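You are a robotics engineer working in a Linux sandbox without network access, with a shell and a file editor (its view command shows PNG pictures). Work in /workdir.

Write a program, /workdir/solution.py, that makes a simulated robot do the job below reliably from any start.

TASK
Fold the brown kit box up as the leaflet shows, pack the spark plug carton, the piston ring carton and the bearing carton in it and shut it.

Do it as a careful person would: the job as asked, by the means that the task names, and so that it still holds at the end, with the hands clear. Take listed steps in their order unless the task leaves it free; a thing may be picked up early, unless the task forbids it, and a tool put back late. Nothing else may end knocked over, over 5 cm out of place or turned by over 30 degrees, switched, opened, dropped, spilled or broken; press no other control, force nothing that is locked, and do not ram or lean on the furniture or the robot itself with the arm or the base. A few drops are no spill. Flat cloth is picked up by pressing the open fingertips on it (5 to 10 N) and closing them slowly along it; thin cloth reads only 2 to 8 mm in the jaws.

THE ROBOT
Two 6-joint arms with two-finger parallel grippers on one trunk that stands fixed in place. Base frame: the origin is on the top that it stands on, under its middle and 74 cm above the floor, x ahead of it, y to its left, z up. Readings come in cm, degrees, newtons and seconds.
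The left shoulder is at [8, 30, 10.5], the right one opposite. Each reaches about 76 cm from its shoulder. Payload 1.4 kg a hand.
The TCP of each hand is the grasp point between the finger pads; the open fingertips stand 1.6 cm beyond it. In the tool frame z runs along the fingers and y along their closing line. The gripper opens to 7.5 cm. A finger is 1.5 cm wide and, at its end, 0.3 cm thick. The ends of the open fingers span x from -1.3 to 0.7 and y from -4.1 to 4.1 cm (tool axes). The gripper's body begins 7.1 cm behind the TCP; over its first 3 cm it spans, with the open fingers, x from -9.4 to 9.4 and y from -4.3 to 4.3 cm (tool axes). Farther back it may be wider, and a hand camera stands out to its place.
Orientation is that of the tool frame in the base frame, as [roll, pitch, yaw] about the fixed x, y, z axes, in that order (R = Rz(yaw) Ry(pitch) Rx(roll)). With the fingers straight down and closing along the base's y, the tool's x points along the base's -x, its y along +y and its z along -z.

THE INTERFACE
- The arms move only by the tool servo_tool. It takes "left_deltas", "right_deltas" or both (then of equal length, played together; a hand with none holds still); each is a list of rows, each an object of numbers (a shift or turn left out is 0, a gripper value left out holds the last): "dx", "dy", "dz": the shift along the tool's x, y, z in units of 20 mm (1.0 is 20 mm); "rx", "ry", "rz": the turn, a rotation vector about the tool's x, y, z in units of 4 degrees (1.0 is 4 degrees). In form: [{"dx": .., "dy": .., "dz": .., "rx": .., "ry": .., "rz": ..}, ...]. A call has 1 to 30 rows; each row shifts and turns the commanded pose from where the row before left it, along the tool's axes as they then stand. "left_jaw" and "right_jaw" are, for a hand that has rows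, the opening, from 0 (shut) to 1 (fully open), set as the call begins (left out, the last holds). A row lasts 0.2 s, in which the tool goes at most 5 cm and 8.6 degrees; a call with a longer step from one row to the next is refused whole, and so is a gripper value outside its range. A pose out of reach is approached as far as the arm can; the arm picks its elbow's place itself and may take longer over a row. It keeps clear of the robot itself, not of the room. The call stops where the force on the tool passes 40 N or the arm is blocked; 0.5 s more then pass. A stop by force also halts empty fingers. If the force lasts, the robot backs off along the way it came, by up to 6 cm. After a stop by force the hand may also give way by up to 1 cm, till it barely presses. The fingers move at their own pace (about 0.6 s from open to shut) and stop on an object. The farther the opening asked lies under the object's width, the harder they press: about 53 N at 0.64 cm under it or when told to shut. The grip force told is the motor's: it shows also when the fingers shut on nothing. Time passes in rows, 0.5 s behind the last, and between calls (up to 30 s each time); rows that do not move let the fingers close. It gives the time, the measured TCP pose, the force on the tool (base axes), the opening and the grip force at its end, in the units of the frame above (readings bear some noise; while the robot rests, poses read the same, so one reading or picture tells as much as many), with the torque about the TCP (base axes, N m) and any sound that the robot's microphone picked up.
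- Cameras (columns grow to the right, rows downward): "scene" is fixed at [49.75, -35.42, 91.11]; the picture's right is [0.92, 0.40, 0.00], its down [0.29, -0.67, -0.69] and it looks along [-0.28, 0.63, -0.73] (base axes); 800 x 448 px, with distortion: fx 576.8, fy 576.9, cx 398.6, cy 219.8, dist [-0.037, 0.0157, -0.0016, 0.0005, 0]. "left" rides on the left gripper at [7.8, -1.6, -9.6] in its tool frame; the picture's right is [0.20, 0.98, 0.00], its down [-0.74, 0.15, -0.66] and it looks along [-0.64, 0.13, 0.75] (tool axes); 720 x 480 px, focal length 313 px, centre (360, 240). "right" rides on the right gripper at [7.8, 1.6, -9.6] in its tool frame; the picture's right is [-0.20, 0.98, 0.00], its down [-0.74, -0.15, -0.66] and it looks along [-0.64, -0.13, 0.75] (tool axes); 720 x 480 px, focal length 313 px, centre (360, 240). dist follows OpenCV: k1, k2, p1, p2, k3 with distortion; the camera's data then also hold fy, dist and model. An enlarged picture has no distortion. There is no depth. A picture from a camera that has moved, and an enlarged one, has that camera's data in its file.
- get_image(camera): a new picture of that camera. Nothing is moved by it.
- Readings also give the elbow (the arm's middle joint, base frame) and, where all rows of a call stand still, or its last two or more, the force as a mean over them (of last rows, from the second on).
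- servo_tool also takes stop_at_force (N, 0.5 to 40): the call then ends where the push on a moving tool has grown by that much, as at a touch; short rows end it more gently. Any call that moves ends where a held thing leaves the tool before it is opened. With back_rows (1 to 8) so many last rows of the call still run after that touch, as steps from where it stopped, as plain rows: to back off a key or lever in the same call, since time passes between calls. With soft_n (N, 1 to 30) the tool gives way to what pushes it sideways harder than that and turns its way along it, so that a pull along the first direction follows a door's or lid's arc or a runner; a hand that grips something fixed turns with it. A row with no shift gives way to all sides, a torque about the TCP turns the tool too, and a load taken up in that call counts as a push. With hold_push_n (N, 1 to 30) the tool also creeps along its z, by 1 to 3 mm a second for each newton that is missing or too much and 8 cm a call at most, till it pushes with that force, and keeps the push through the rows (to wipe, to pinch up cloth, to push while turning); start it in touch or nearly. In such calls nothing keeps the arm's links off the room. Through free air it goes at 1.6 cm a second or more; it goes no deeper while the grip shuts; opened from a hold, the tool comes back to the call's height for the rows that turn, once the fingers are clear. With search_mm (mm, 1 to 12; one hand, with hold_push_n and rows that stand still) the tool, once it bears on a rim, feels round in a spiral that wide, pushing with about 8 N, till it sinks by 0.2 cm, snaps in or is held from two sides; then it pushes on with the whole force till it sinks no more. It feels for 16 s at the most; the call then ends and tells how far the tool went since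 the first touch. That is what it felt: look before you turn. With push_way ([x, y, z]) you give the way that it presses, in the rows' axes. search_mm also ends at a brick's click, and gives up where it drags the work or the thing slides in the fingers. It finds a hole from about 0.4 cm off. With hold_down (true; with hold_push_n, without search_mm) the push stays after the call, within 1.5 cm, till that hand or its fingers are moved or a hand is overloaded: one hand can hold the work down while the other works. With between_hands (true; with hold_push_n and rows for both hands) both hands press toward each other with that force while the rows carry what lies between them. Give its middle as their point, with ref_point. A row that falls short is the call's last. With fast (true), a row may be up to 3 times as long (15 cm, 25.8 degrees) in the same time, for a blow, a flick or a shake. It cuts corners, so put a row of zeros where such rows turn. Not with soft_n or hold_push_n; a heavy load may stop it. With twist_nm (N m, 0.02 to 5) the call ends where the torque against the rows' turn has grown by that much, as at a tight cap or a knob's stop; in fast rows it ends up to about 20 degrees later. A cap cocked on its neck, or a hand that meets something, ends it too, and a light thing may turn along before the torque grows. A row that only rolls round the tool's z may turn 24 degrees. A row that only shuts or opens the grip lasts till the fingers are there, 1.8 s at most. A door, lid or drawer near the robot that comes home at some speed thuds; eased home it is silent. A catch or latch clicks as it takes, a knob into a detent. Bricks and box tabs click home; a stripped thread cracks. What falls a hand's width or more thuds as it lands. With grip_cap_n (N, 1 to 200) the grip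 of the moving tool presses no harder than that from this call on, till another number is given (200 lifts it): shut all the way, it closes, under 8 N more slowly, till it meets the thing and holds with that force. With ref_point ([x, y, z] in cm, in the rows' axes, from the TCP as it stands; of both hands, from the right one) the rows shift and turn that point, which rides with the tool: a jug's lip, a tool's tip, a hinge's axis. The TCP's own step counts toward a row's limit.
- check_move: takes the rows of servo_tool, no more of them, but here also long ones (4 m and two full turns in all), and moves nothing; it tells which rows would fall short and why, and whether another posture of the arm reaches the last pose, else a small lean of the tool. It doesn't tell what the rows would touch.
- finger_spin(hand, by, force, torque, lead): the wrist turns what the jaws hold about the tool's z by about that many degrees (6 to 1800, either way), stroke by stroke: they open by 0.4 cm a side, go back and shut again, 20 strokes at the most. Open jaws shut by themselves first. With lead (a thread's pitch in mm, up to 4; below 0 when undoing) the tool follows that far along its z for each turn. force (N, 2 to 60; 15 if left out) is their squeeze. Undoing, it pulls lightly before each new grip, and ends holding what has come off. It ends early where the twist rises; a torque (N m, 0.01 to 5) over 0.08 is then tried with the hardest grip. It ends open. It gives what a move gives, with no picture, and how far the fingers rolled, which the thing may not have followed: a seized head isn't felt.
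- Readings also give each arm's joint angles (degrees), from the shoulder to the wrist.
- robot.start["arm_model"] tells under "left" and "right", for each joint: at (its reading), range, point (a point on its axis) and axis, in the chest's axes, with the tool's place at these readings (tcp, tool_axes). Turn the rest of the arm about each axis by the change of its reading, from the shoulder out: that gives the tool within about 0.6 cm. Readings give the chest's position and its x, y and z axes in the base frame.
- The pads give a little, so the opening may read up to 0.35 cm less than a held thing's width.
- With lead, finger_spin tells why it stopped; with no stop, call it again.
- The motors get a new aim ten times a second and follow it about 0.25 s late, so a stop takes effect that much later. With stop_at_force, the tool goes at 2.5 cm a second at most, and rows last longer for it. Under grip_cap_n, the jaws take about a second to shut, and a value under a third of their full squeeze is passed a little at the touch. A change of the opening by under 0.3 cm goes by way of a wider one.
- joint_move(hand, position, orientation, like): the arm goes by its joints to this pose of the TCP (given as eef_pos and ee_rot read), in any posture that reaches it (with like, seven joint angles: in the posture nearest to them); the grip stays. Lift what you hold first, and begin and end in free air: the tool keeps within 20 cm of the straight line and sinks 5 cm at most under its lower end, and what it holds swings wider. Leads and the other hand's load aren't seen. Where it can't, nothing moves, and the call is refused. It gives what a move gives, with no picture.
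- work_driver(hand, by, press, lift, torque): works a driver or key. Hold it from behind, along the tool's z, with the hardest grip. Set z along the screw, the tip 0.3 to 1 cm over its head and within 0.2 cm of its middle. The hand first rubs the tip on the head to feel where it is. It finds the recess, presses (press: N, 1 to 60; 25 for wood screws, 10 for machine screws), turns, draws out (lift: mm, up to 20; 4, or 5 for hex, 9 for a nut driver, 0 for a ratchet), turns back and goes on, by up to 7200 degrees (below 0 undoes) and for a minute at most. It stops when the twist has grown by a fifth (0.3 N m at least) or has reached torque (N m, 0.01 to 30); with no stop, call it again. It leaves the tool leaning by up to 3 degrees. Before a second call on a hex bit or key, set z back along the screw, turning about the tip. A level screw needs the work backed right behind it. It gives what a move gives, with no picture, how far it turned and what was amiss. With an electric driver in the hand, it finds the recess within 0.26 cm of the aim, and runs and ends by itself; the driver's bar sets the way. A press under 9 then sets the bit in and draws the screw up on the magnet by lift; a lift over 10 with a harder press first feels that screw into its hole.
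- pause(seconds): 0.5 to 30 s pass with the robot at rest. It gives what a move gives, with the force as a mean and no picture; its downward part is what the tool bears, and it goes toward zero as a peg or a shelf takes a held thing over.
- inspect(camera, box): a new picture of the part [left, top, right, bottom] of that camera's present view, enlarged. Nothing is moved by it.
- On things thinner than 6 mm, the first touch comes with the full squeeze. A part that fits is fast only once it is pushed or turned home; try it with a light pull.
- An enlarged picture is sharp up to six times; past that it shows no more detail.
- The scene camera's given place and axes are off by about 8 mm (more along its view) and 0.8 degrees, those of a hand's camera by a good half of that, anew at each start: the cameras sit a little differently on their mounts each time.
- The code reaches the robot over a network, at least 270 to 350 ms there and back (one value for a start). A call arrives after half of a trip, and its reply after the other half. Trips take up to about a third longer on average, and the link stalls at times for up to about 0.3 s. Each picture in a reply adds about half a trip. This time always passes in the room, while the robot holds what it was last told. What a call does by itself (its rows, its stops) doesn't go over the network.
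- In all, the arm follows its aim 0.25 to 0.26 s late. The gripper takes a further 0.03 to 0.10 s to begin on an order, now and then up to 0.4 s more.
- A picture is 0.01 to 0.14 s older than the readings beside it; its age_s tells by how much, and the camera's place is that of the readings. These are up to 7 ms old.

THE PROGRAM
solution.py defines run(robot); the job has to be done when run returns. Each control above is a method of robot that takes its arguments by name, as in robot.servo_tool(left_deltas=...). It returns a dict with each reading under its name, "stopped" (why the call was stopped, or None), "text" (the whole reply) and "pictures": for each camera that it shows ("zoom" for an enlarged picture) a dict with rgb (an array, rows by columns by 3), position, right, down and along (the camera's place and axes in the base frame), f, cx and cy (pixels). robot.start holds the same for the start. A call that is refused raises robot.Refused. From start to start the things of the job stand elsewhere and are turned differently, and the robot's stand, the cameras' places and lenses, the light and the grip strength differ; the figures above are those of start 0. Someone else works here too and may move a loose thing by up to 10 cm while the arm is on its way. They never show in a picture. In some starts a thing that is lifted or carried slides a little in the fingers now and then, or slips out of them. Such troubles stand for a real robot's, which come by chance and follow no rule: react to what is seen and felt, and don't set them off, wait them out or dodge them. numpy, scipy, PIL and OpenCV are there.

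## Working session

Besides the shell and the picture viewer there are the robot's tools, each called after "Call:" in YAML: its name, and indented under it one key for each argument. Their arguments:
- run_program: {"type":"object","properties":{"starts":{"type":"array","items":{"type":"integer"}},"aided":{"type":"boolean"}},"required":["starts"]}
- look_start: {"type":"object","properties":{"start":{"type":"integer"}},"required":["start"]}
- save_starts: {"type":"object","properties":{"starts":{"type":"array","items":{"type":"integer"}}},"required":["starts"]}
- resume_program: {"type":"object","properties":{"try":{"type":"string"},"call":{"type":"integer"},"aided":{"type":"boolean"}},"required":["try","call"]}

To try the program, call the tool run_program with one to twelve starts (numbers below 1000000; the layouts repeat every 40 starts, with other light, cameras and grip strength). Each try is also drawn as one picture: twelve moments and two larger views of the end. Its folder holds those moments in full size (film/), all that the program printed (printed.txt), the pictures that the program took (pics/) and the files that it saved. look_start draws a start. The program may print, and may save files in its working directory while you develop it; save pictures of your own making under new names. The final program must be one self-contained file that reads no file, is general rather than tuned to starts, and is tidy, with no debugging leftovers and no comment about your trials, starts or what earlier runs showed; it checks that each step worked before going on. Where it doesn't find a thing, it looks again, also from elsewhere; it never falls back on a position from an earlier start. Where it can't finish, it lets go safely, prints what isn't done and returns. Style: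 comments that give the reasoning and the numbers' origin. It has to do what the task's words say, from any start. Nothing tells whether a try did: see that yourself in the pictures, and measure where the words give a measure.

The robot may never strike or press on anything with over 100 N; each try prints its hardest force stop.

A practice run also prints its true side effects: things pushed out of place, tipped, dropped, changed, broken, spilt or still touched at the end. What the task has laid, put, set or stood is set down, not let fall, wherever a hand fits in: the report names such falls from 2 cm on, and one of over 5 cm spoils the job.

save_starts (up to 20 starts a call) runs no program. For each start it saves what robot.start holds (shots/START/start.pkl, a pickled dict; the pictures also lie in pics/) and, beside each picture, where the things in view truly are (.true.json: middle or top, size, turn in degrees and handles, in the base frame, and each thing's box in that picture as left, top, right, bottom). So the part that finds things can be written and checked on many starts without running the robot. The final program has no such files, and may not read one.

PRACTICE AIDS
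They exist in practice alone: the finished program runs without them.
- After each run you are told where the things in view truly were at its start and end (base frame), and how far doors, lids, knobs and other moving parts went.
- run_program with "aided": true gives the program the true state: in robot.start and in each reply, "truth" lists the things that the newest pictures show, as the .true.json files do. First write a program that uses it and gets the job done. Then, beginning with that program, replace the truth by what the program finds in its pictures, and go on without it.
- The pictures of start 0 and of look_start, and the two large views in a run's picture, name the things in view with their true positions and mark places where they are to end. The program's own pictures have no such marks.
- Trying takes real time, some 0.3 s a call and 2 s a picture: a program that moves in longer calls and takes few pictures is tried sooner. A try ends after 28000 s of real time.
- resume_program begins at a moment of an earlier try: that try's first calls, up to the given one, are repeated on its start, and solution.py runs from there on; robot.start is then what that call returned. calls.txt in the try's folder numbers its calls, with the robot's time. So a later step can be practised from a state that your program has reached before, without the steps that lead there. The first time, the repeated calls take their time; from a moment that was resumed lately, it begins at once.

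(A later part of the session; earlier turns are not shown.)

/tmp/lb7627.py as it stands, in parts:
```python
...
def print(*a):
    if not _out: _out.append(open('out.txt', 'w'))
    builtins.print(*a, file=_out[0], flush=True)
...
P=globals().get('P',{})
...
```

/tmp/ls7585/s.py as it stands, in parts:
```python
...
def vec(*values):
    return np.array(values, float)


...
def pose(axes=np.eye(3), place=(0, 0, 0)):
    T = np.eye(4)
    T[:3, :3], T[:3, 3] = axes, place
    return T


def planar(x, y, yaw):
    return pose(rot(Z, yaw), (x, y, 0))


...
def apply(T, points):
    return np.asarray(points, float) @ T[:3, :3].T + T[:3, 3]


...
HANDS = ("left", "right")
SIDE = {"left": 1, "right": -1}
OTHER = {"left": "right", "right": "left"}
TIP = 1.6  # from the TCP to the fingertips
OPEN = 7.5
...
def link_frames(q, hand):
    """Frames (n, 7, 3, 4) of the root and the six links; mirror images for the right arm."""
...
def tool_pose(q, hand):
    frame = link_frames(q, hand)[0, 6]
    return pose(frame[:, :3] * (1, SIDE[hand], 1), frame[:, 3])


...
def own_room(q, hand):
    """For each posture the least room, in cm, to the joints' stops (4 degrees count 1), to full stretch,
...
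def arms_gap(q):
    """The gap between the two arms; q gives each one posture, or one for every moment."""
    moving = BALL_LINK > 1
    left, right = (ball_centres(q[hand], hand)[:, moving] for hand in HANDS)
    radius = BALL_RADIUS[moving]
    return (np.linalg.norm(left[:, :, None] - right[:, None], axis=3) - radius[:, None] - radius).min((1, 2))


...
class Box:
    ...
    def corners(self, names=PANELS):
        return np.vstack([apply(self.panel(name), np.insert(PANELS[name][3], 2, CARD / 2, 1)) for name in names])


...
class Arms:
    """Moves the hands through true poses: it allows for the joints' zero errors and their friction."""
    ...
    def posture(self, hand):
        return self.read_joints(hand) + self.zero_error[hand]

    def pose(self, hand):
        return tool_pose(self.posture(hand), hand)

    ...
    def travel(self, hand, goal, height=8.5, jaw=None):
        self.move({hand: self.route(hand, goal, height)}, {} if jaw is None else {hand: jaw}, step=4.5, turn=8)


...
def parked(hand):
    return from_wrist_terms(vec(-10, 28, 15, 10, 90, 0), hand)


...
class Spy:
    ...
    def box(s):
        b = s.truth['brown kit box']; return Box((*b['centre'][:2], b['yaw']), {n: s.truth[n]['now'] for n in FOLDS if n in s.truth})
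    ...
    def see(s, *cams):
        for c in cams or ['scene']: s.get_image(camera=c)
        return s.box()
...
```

View /workdir/v/a.png

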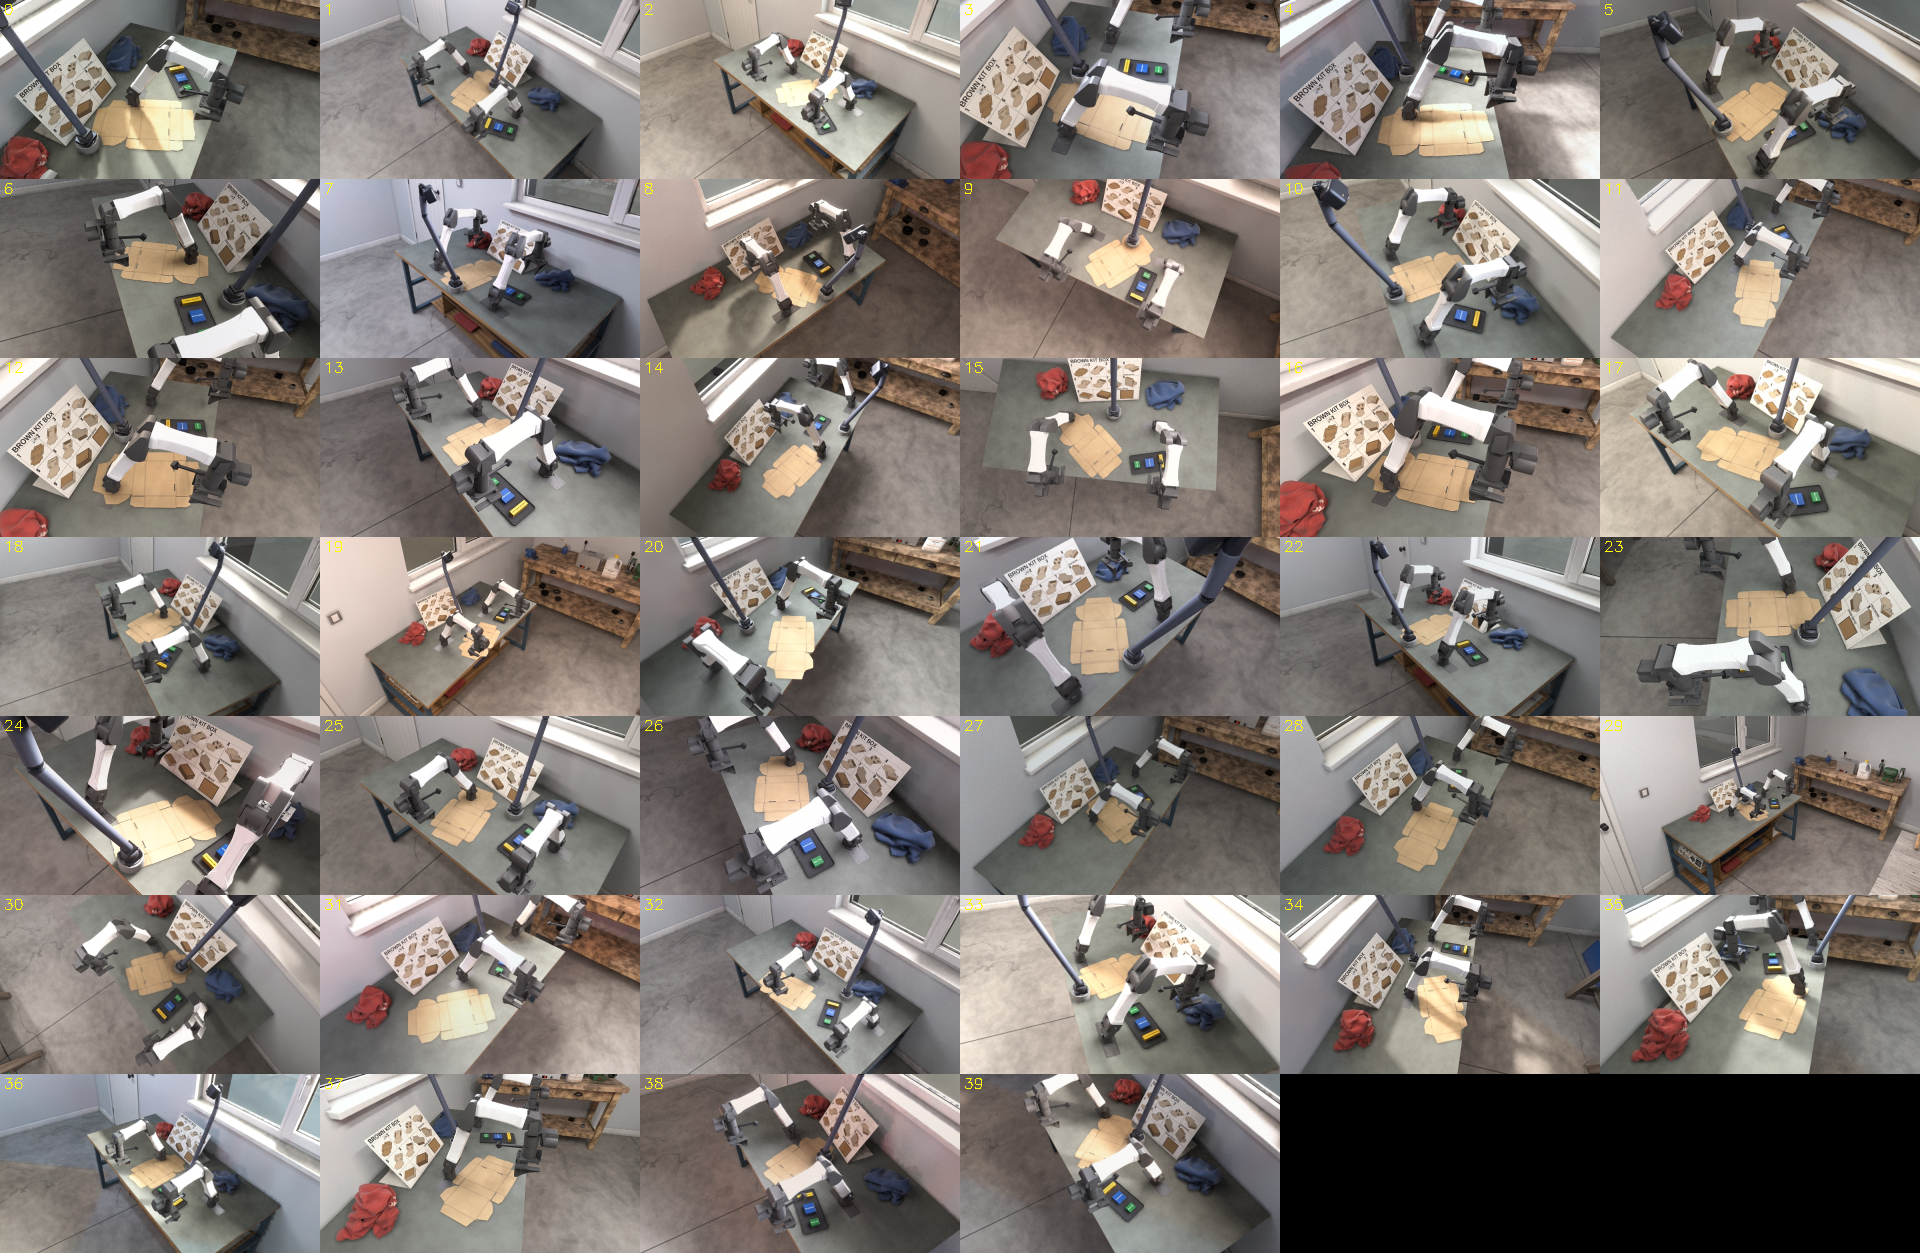

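```bash
cd /workdir && for r in 037 041 043 044 048; do echo $r $(ls runs/${r}*/pics/*.png | xargs -n1 basename | sed 's/.png//' | tr '\n' ' ' | cut -c1-500); done; python3 - <<'E'
import pickle,cv2,numpy as np,glob
ims=[]
for r,ks in(('037',(1,5)),('041',(3,9)),('044',(2,8)),('048',(3,10,12))):
    L=pickle.load(open(glob.glob(f'/workdir/runs/{r}*/log.pkl')[0],'rb'));P=[p for e in L for h,p in e['pics'].items() if h in('left','right')]
    for k in ks: ims.append(cv2.resize(P[min(k,len(P)-1)]['rgb'][...,::-1],None,fx=.8,fy=.8,interpolation=cv2.INTER_AREA)) if P else ims.append(np.zeros((384,576,3),'u1'))
print({k:v for k,v in P[0].items() if k!='rgb'});print({k:v for k,v in L[-2]['pics'].get('scene',{}).items() if k!='rgb'});print({k:(v if k!='rgb' else v.shape) for k,v in L[-1]['pics']['zoom'].items()})
cv2.imwrite('/workdir/v/a.png',np.vstack([np.hstack(ims[i:i+3]) for i in range(0,9,3)]))
E
```

```text
037 139_scene 140_scene 141_left 142_right 150_scene 151_right 152_left 161_scene 170_scene 179_scene 187_scene 196_scene 204_scene 211_scene 225_left 227_left 229_left 231_left 233_left 235_left 237_left 238_scene
041 370_zoom 371_scene 372_left 373_right 378_left 380_left 382_left 384_left 386_left 388_left 390_left 392_left 394_left 398_scene 399_scene 400_zoom
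043 421_scene 422_scene 423_left 424_right 431_scene 441_scene 449_scene 457_scene 465_scene 474_scene 482_scene 491_scene 498_scene 506_scene 514_scene 522_scene 525_scene 526_left 527_right 528_zoom
044 534_right 535_scene 536_left 537_right 549_scene 561_scene 573_scene 581_scene 596_scene 599_scene 601_scene 603_scene 605_scene 607_scene 609_scene 610_scene 612_scene 614_scene 616_scene 618_scene 620_scene 622_scene 623_scene 625_scene 627_scene 629_scene 631_scene 633_scene 635_scene 636_scene 638_scene 640_scene 642_scene 644_scene 646_scene 648_scene 649_scene 651_scene 653_scene 655_scene 657_scene 659_scene 661_scene 662_scene 664_scene 666_scene 668_scene 670_scene 672_scene 674_scene 6
048 564_scene 565_scene 566_left 567_right 575_scene 577_left 579_left 582_left 584_left 586_left 588_left 590_left 592_left 593_scene 595_left 597_left 599_left 600_scene 602_left 604_left 606_left 608_left 610_scene 611_zoom
{'position': array([16.2 , 23.99, 19.54]), 'right': array([-0.2597,  0.9643,  0.0515]), 'down': array([0.6921, 0.1486, 0.7064]), 'along': array([ 0.6735,  0.219 , -0.7059]), 'f': 312.8, 'cx': 360.0, 'cy': 240.0, 'age_s': 0.017}
{'position': array([ 34.42,   8.35, 110.37]), 'right': array([-0.1025,  0.9947,  0.    ]), 'down': array([ 0.9888,  0.1019, -0.1089]), 'along': array([-0.1083, -0.0112, -0.9941]), 'f': 407.7, 'cx': 398.6, 'cy': 219.8, 'fy': 407.8, 'dist': array([-0.037 ,  0.0157, -0.0016,  0.0005,  0.    ]), 'model': 'radial', 'age_s': 0.046}
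{'position': array([ 34.42,   8.35, 110.37]), 'right': array([-0.1025,  0.9947,  0.    ]), 'down': array([ 0.9888,  0.1019, -0.1089]), 'along': array([-0.1083, -0.0112, -0.9941]), 'f': 1492.9, 'cx': 448.1, 'cy': 134.6, 'age_s': 0.106, 'rgb': (448, 800, 3)}
```

View /workdir/v/a.png

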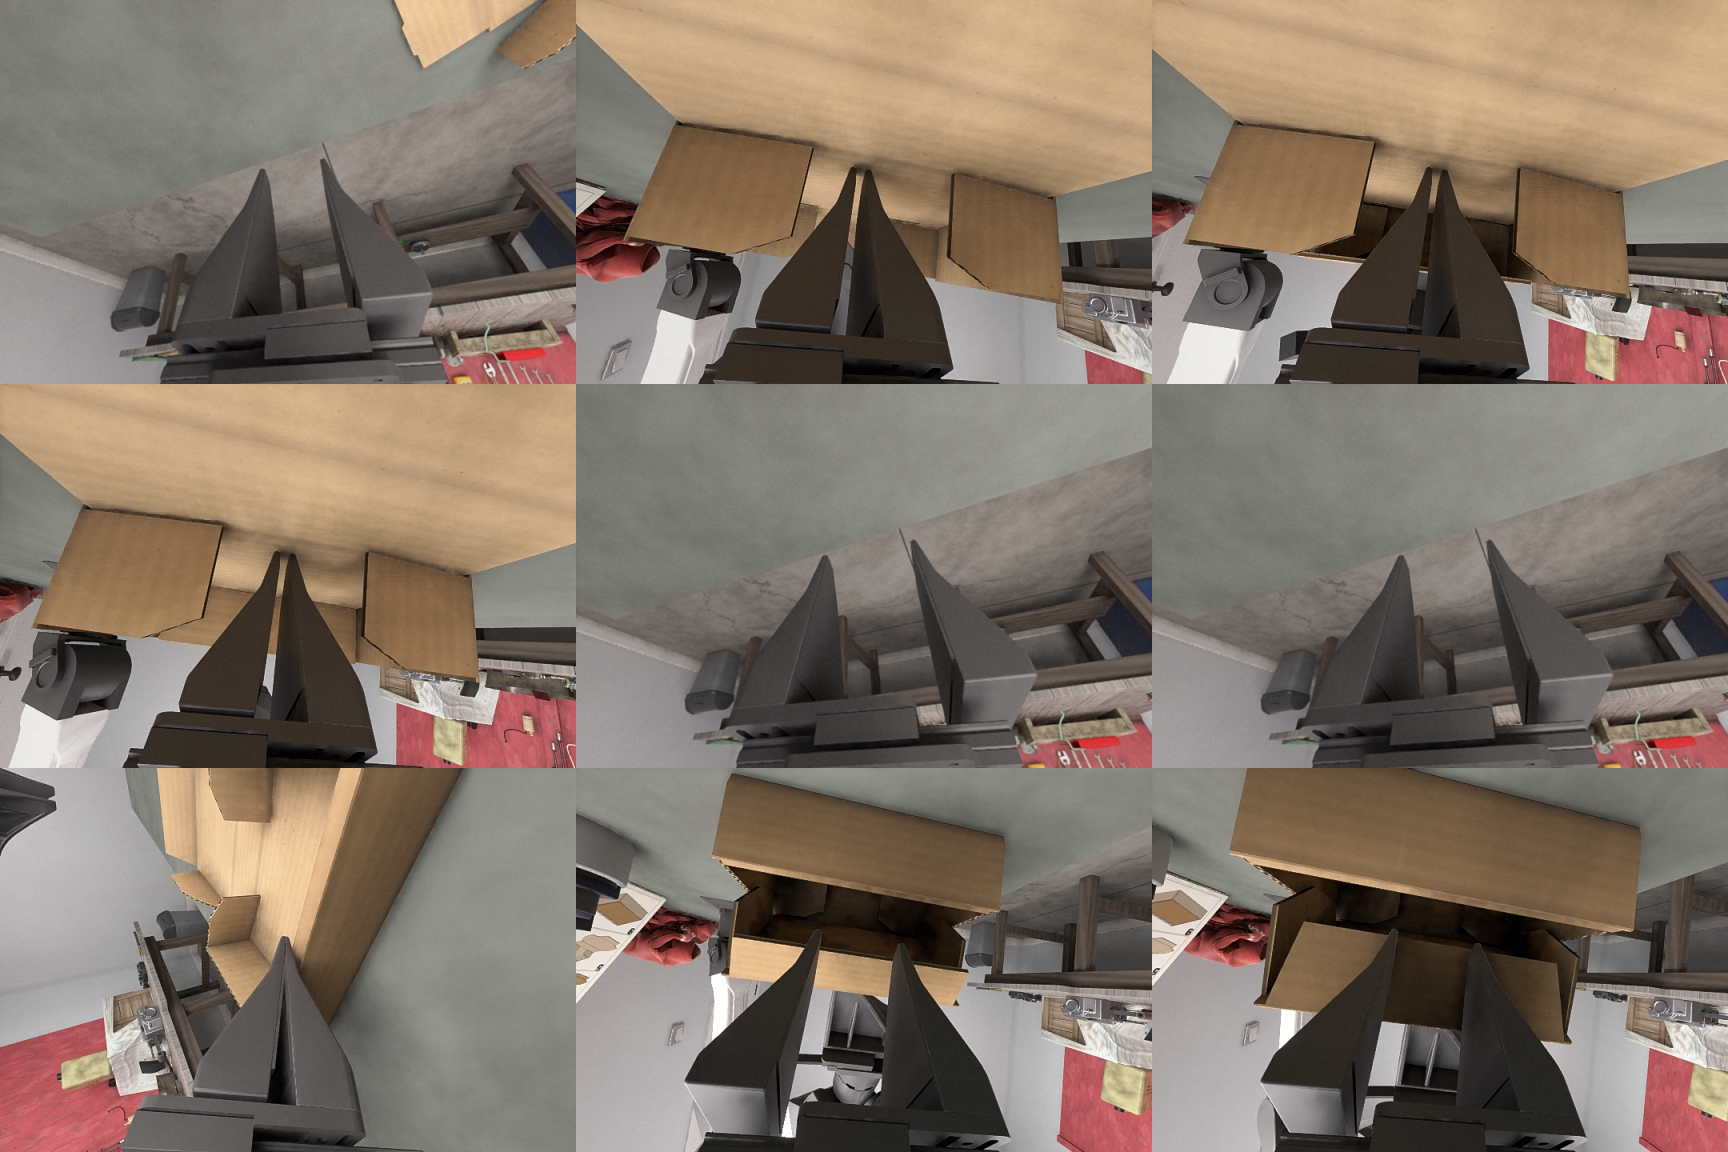

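```bash
cd /workdir && cat > x/sv.py <<'E'
FINGER = vec(*[(x, y, TIP - back) for x, thick, back in ((0.7, 0.4, 0), (-0.7, 0.4, 0), (0.8, 2.2, 5.6), (-5.6, 1, 5.6), (0.8, 2.4, 8.7), (-7, 2.4, 8.7)) for y in (0, thick)])
PALM = vec(*itertools.product((-9.4, 1), (-4.5, 4.5), (-6.8, -11)))
def camera_pose(p):
    return pose(Rotation.from_matrix(np.c_[p['right'],p['down'],p['along']]).as_matrix(),p['position'])
def pix(p,c): return c[...,:2]/np.maximum(c[...,2:],.5)*p['f']+(p['cx']-.5,p['cy']-.5)
def free_mask(p,mount,opening):
    m=np.ones(p['rgb'].shape[:2],'u1')
    for part in(PALM,FINGER+opening/2*Y,(FINGER+opening/2*Y)*(1,-1,1)):
        cv2.fillConvexPoly(m,cv2.convexHull(pix(p,apply(np.linalg.inv(mount),part)).astype('i4')),0)
    return cv2.erode(m,np.ones((25,25)),borderValue=0)
def view_postures():
    q=np.random.default_rng(0).uniform((-50,-20,30,-15,35,-105),(85,75,135,55,145,105),(40000,6));q[:,3]=180-q[:,1:4].sum(1)
    high=link_frames(q,'left')[:,6,2]@vec(0,0,TIP,1);q=q[(high>6)&(high<30)]
    return q[own_room(q,'left')>2]
def exp(s,a):
    a.zero_error={h:np.zeros(6) for h in HANDS};Q=view_postures();print(len(Q))
    pic=s.start['pictures'];mount={h:np.linalg.inv(a.pose(h))@camera_pose(pic[h]) for h in HANDS}
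    def sees(h,pts,opening=OPEN):
        F=link_frames(Q,h)[:,6]*(1,SIDE[h],1,1)@mount[h];c=np.einsum('fij,fni->fnj',F[:,:,:3],pts-F[:,None,:,3]);u=pix(pic[h],c).astype(int).clip(0,(719,479))
        d=pts-F[:,None,:,3];return (free_mask(pic[h],mount[h],opening)[u[...,1],u[...,0]]>0)&(-d[...,2]>.5*np.linalg.norm(d,axis=2))
    def go(h,w,jaw=OPEN):
        w=w-99*(arms_gap({h:Q,OTHER[h]:a.posture(OTHER[h])})<5);k=w.argmax();a.travel(h,tool_pose(Q[k],h),jaw=jaw);s.see(h);print(len(s.log)-1,h,Q[k].round(),round(w[k],2));return k
    G=vec(*itertools.product(range(10,43,4),range(-64,65,4),[0]))
    for h in 2*HANDS:
        S=sees(h,G);k=go(h,S.sum(1)-abs(Q-a.posture(h)).max(1)/10);G=G[~S[k]];print(len(G))
        if not len(G): break
    b=s.box();C=b.corners();t=s.truth.get('spares tray')
    for h in HANDS:
        a.travel(OTHER[h],parked(OTHER[h]));n=sees(h,C).mean(1);used=[a.posture(h)]
        if n.max()<.25: continue
        high=link_frames(Q,h)[:,6,2,3];f=lambda q:np.c_[q[:,:3],q[:,1:4].sum(1),q[:,4],q[:,5]/2]
        for i in range(8):
            far=np.linalg.norm(f(Q)[:,None]-f(np.array(used)),axis=2).min(1)
            used.append(Q[go(h,(far-high)/100+10*np.minimum(n,.35),(OPEN,OPEN,3,0)[i%4])])
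        T=apply(planar(*t['centre'][:2],t['yaw']),vec(*itertools.product((-7,0,7),(-13,0,13),[1])));n=sees(h,T).mean(1)
        if n.max()>.8: go(h,n-high/200-abs(Q-a.posture(h)).max(1)/1000)
if __name__=='__main__':
    import pickle;ims=[]
    for n in(3,22):
        st=pickle.load(open(f'/workdir/shots/{n}/start.pkl','rb'));a=Arms(type('R',(),dict(start=st)))
        for h in HANDS:
            p=st['pictures'][h];M=np.linalg.inv(a.pose(h))@camera_pose(p);builtins.print(M[:3,3],p['f']);m=free_mask(p,M,7.5);im=p['rgb'][...,::-1].copy();im[m!=cv2.erode(m,None)]=0,0,255;ims.append(im)
    cv2.imwrite('/workdir/v/a.png',cv2.resize(np.vstack([np.hstack(ims[:2]),np.hstack(ims[2:])]),None,fx=.7,fy=.7));builtins.print(len(view_postures()))
E
./mk x/sv.py /tmp/s.py && (cd /tmp && python3 s.py); sed '/^if __name__/,$d' x/sv.py > /tmp/sv.py; ./mk /tmp/sv.py
```

```text
[ 7.86 -1.72 -9.56] 312.8
[ 7.82  1.54 -9.57] 312.8
[ 7.92 -1.6  -9.56] 312.8
[ 7.87  1.62 -9.58] 312.8
7940
```

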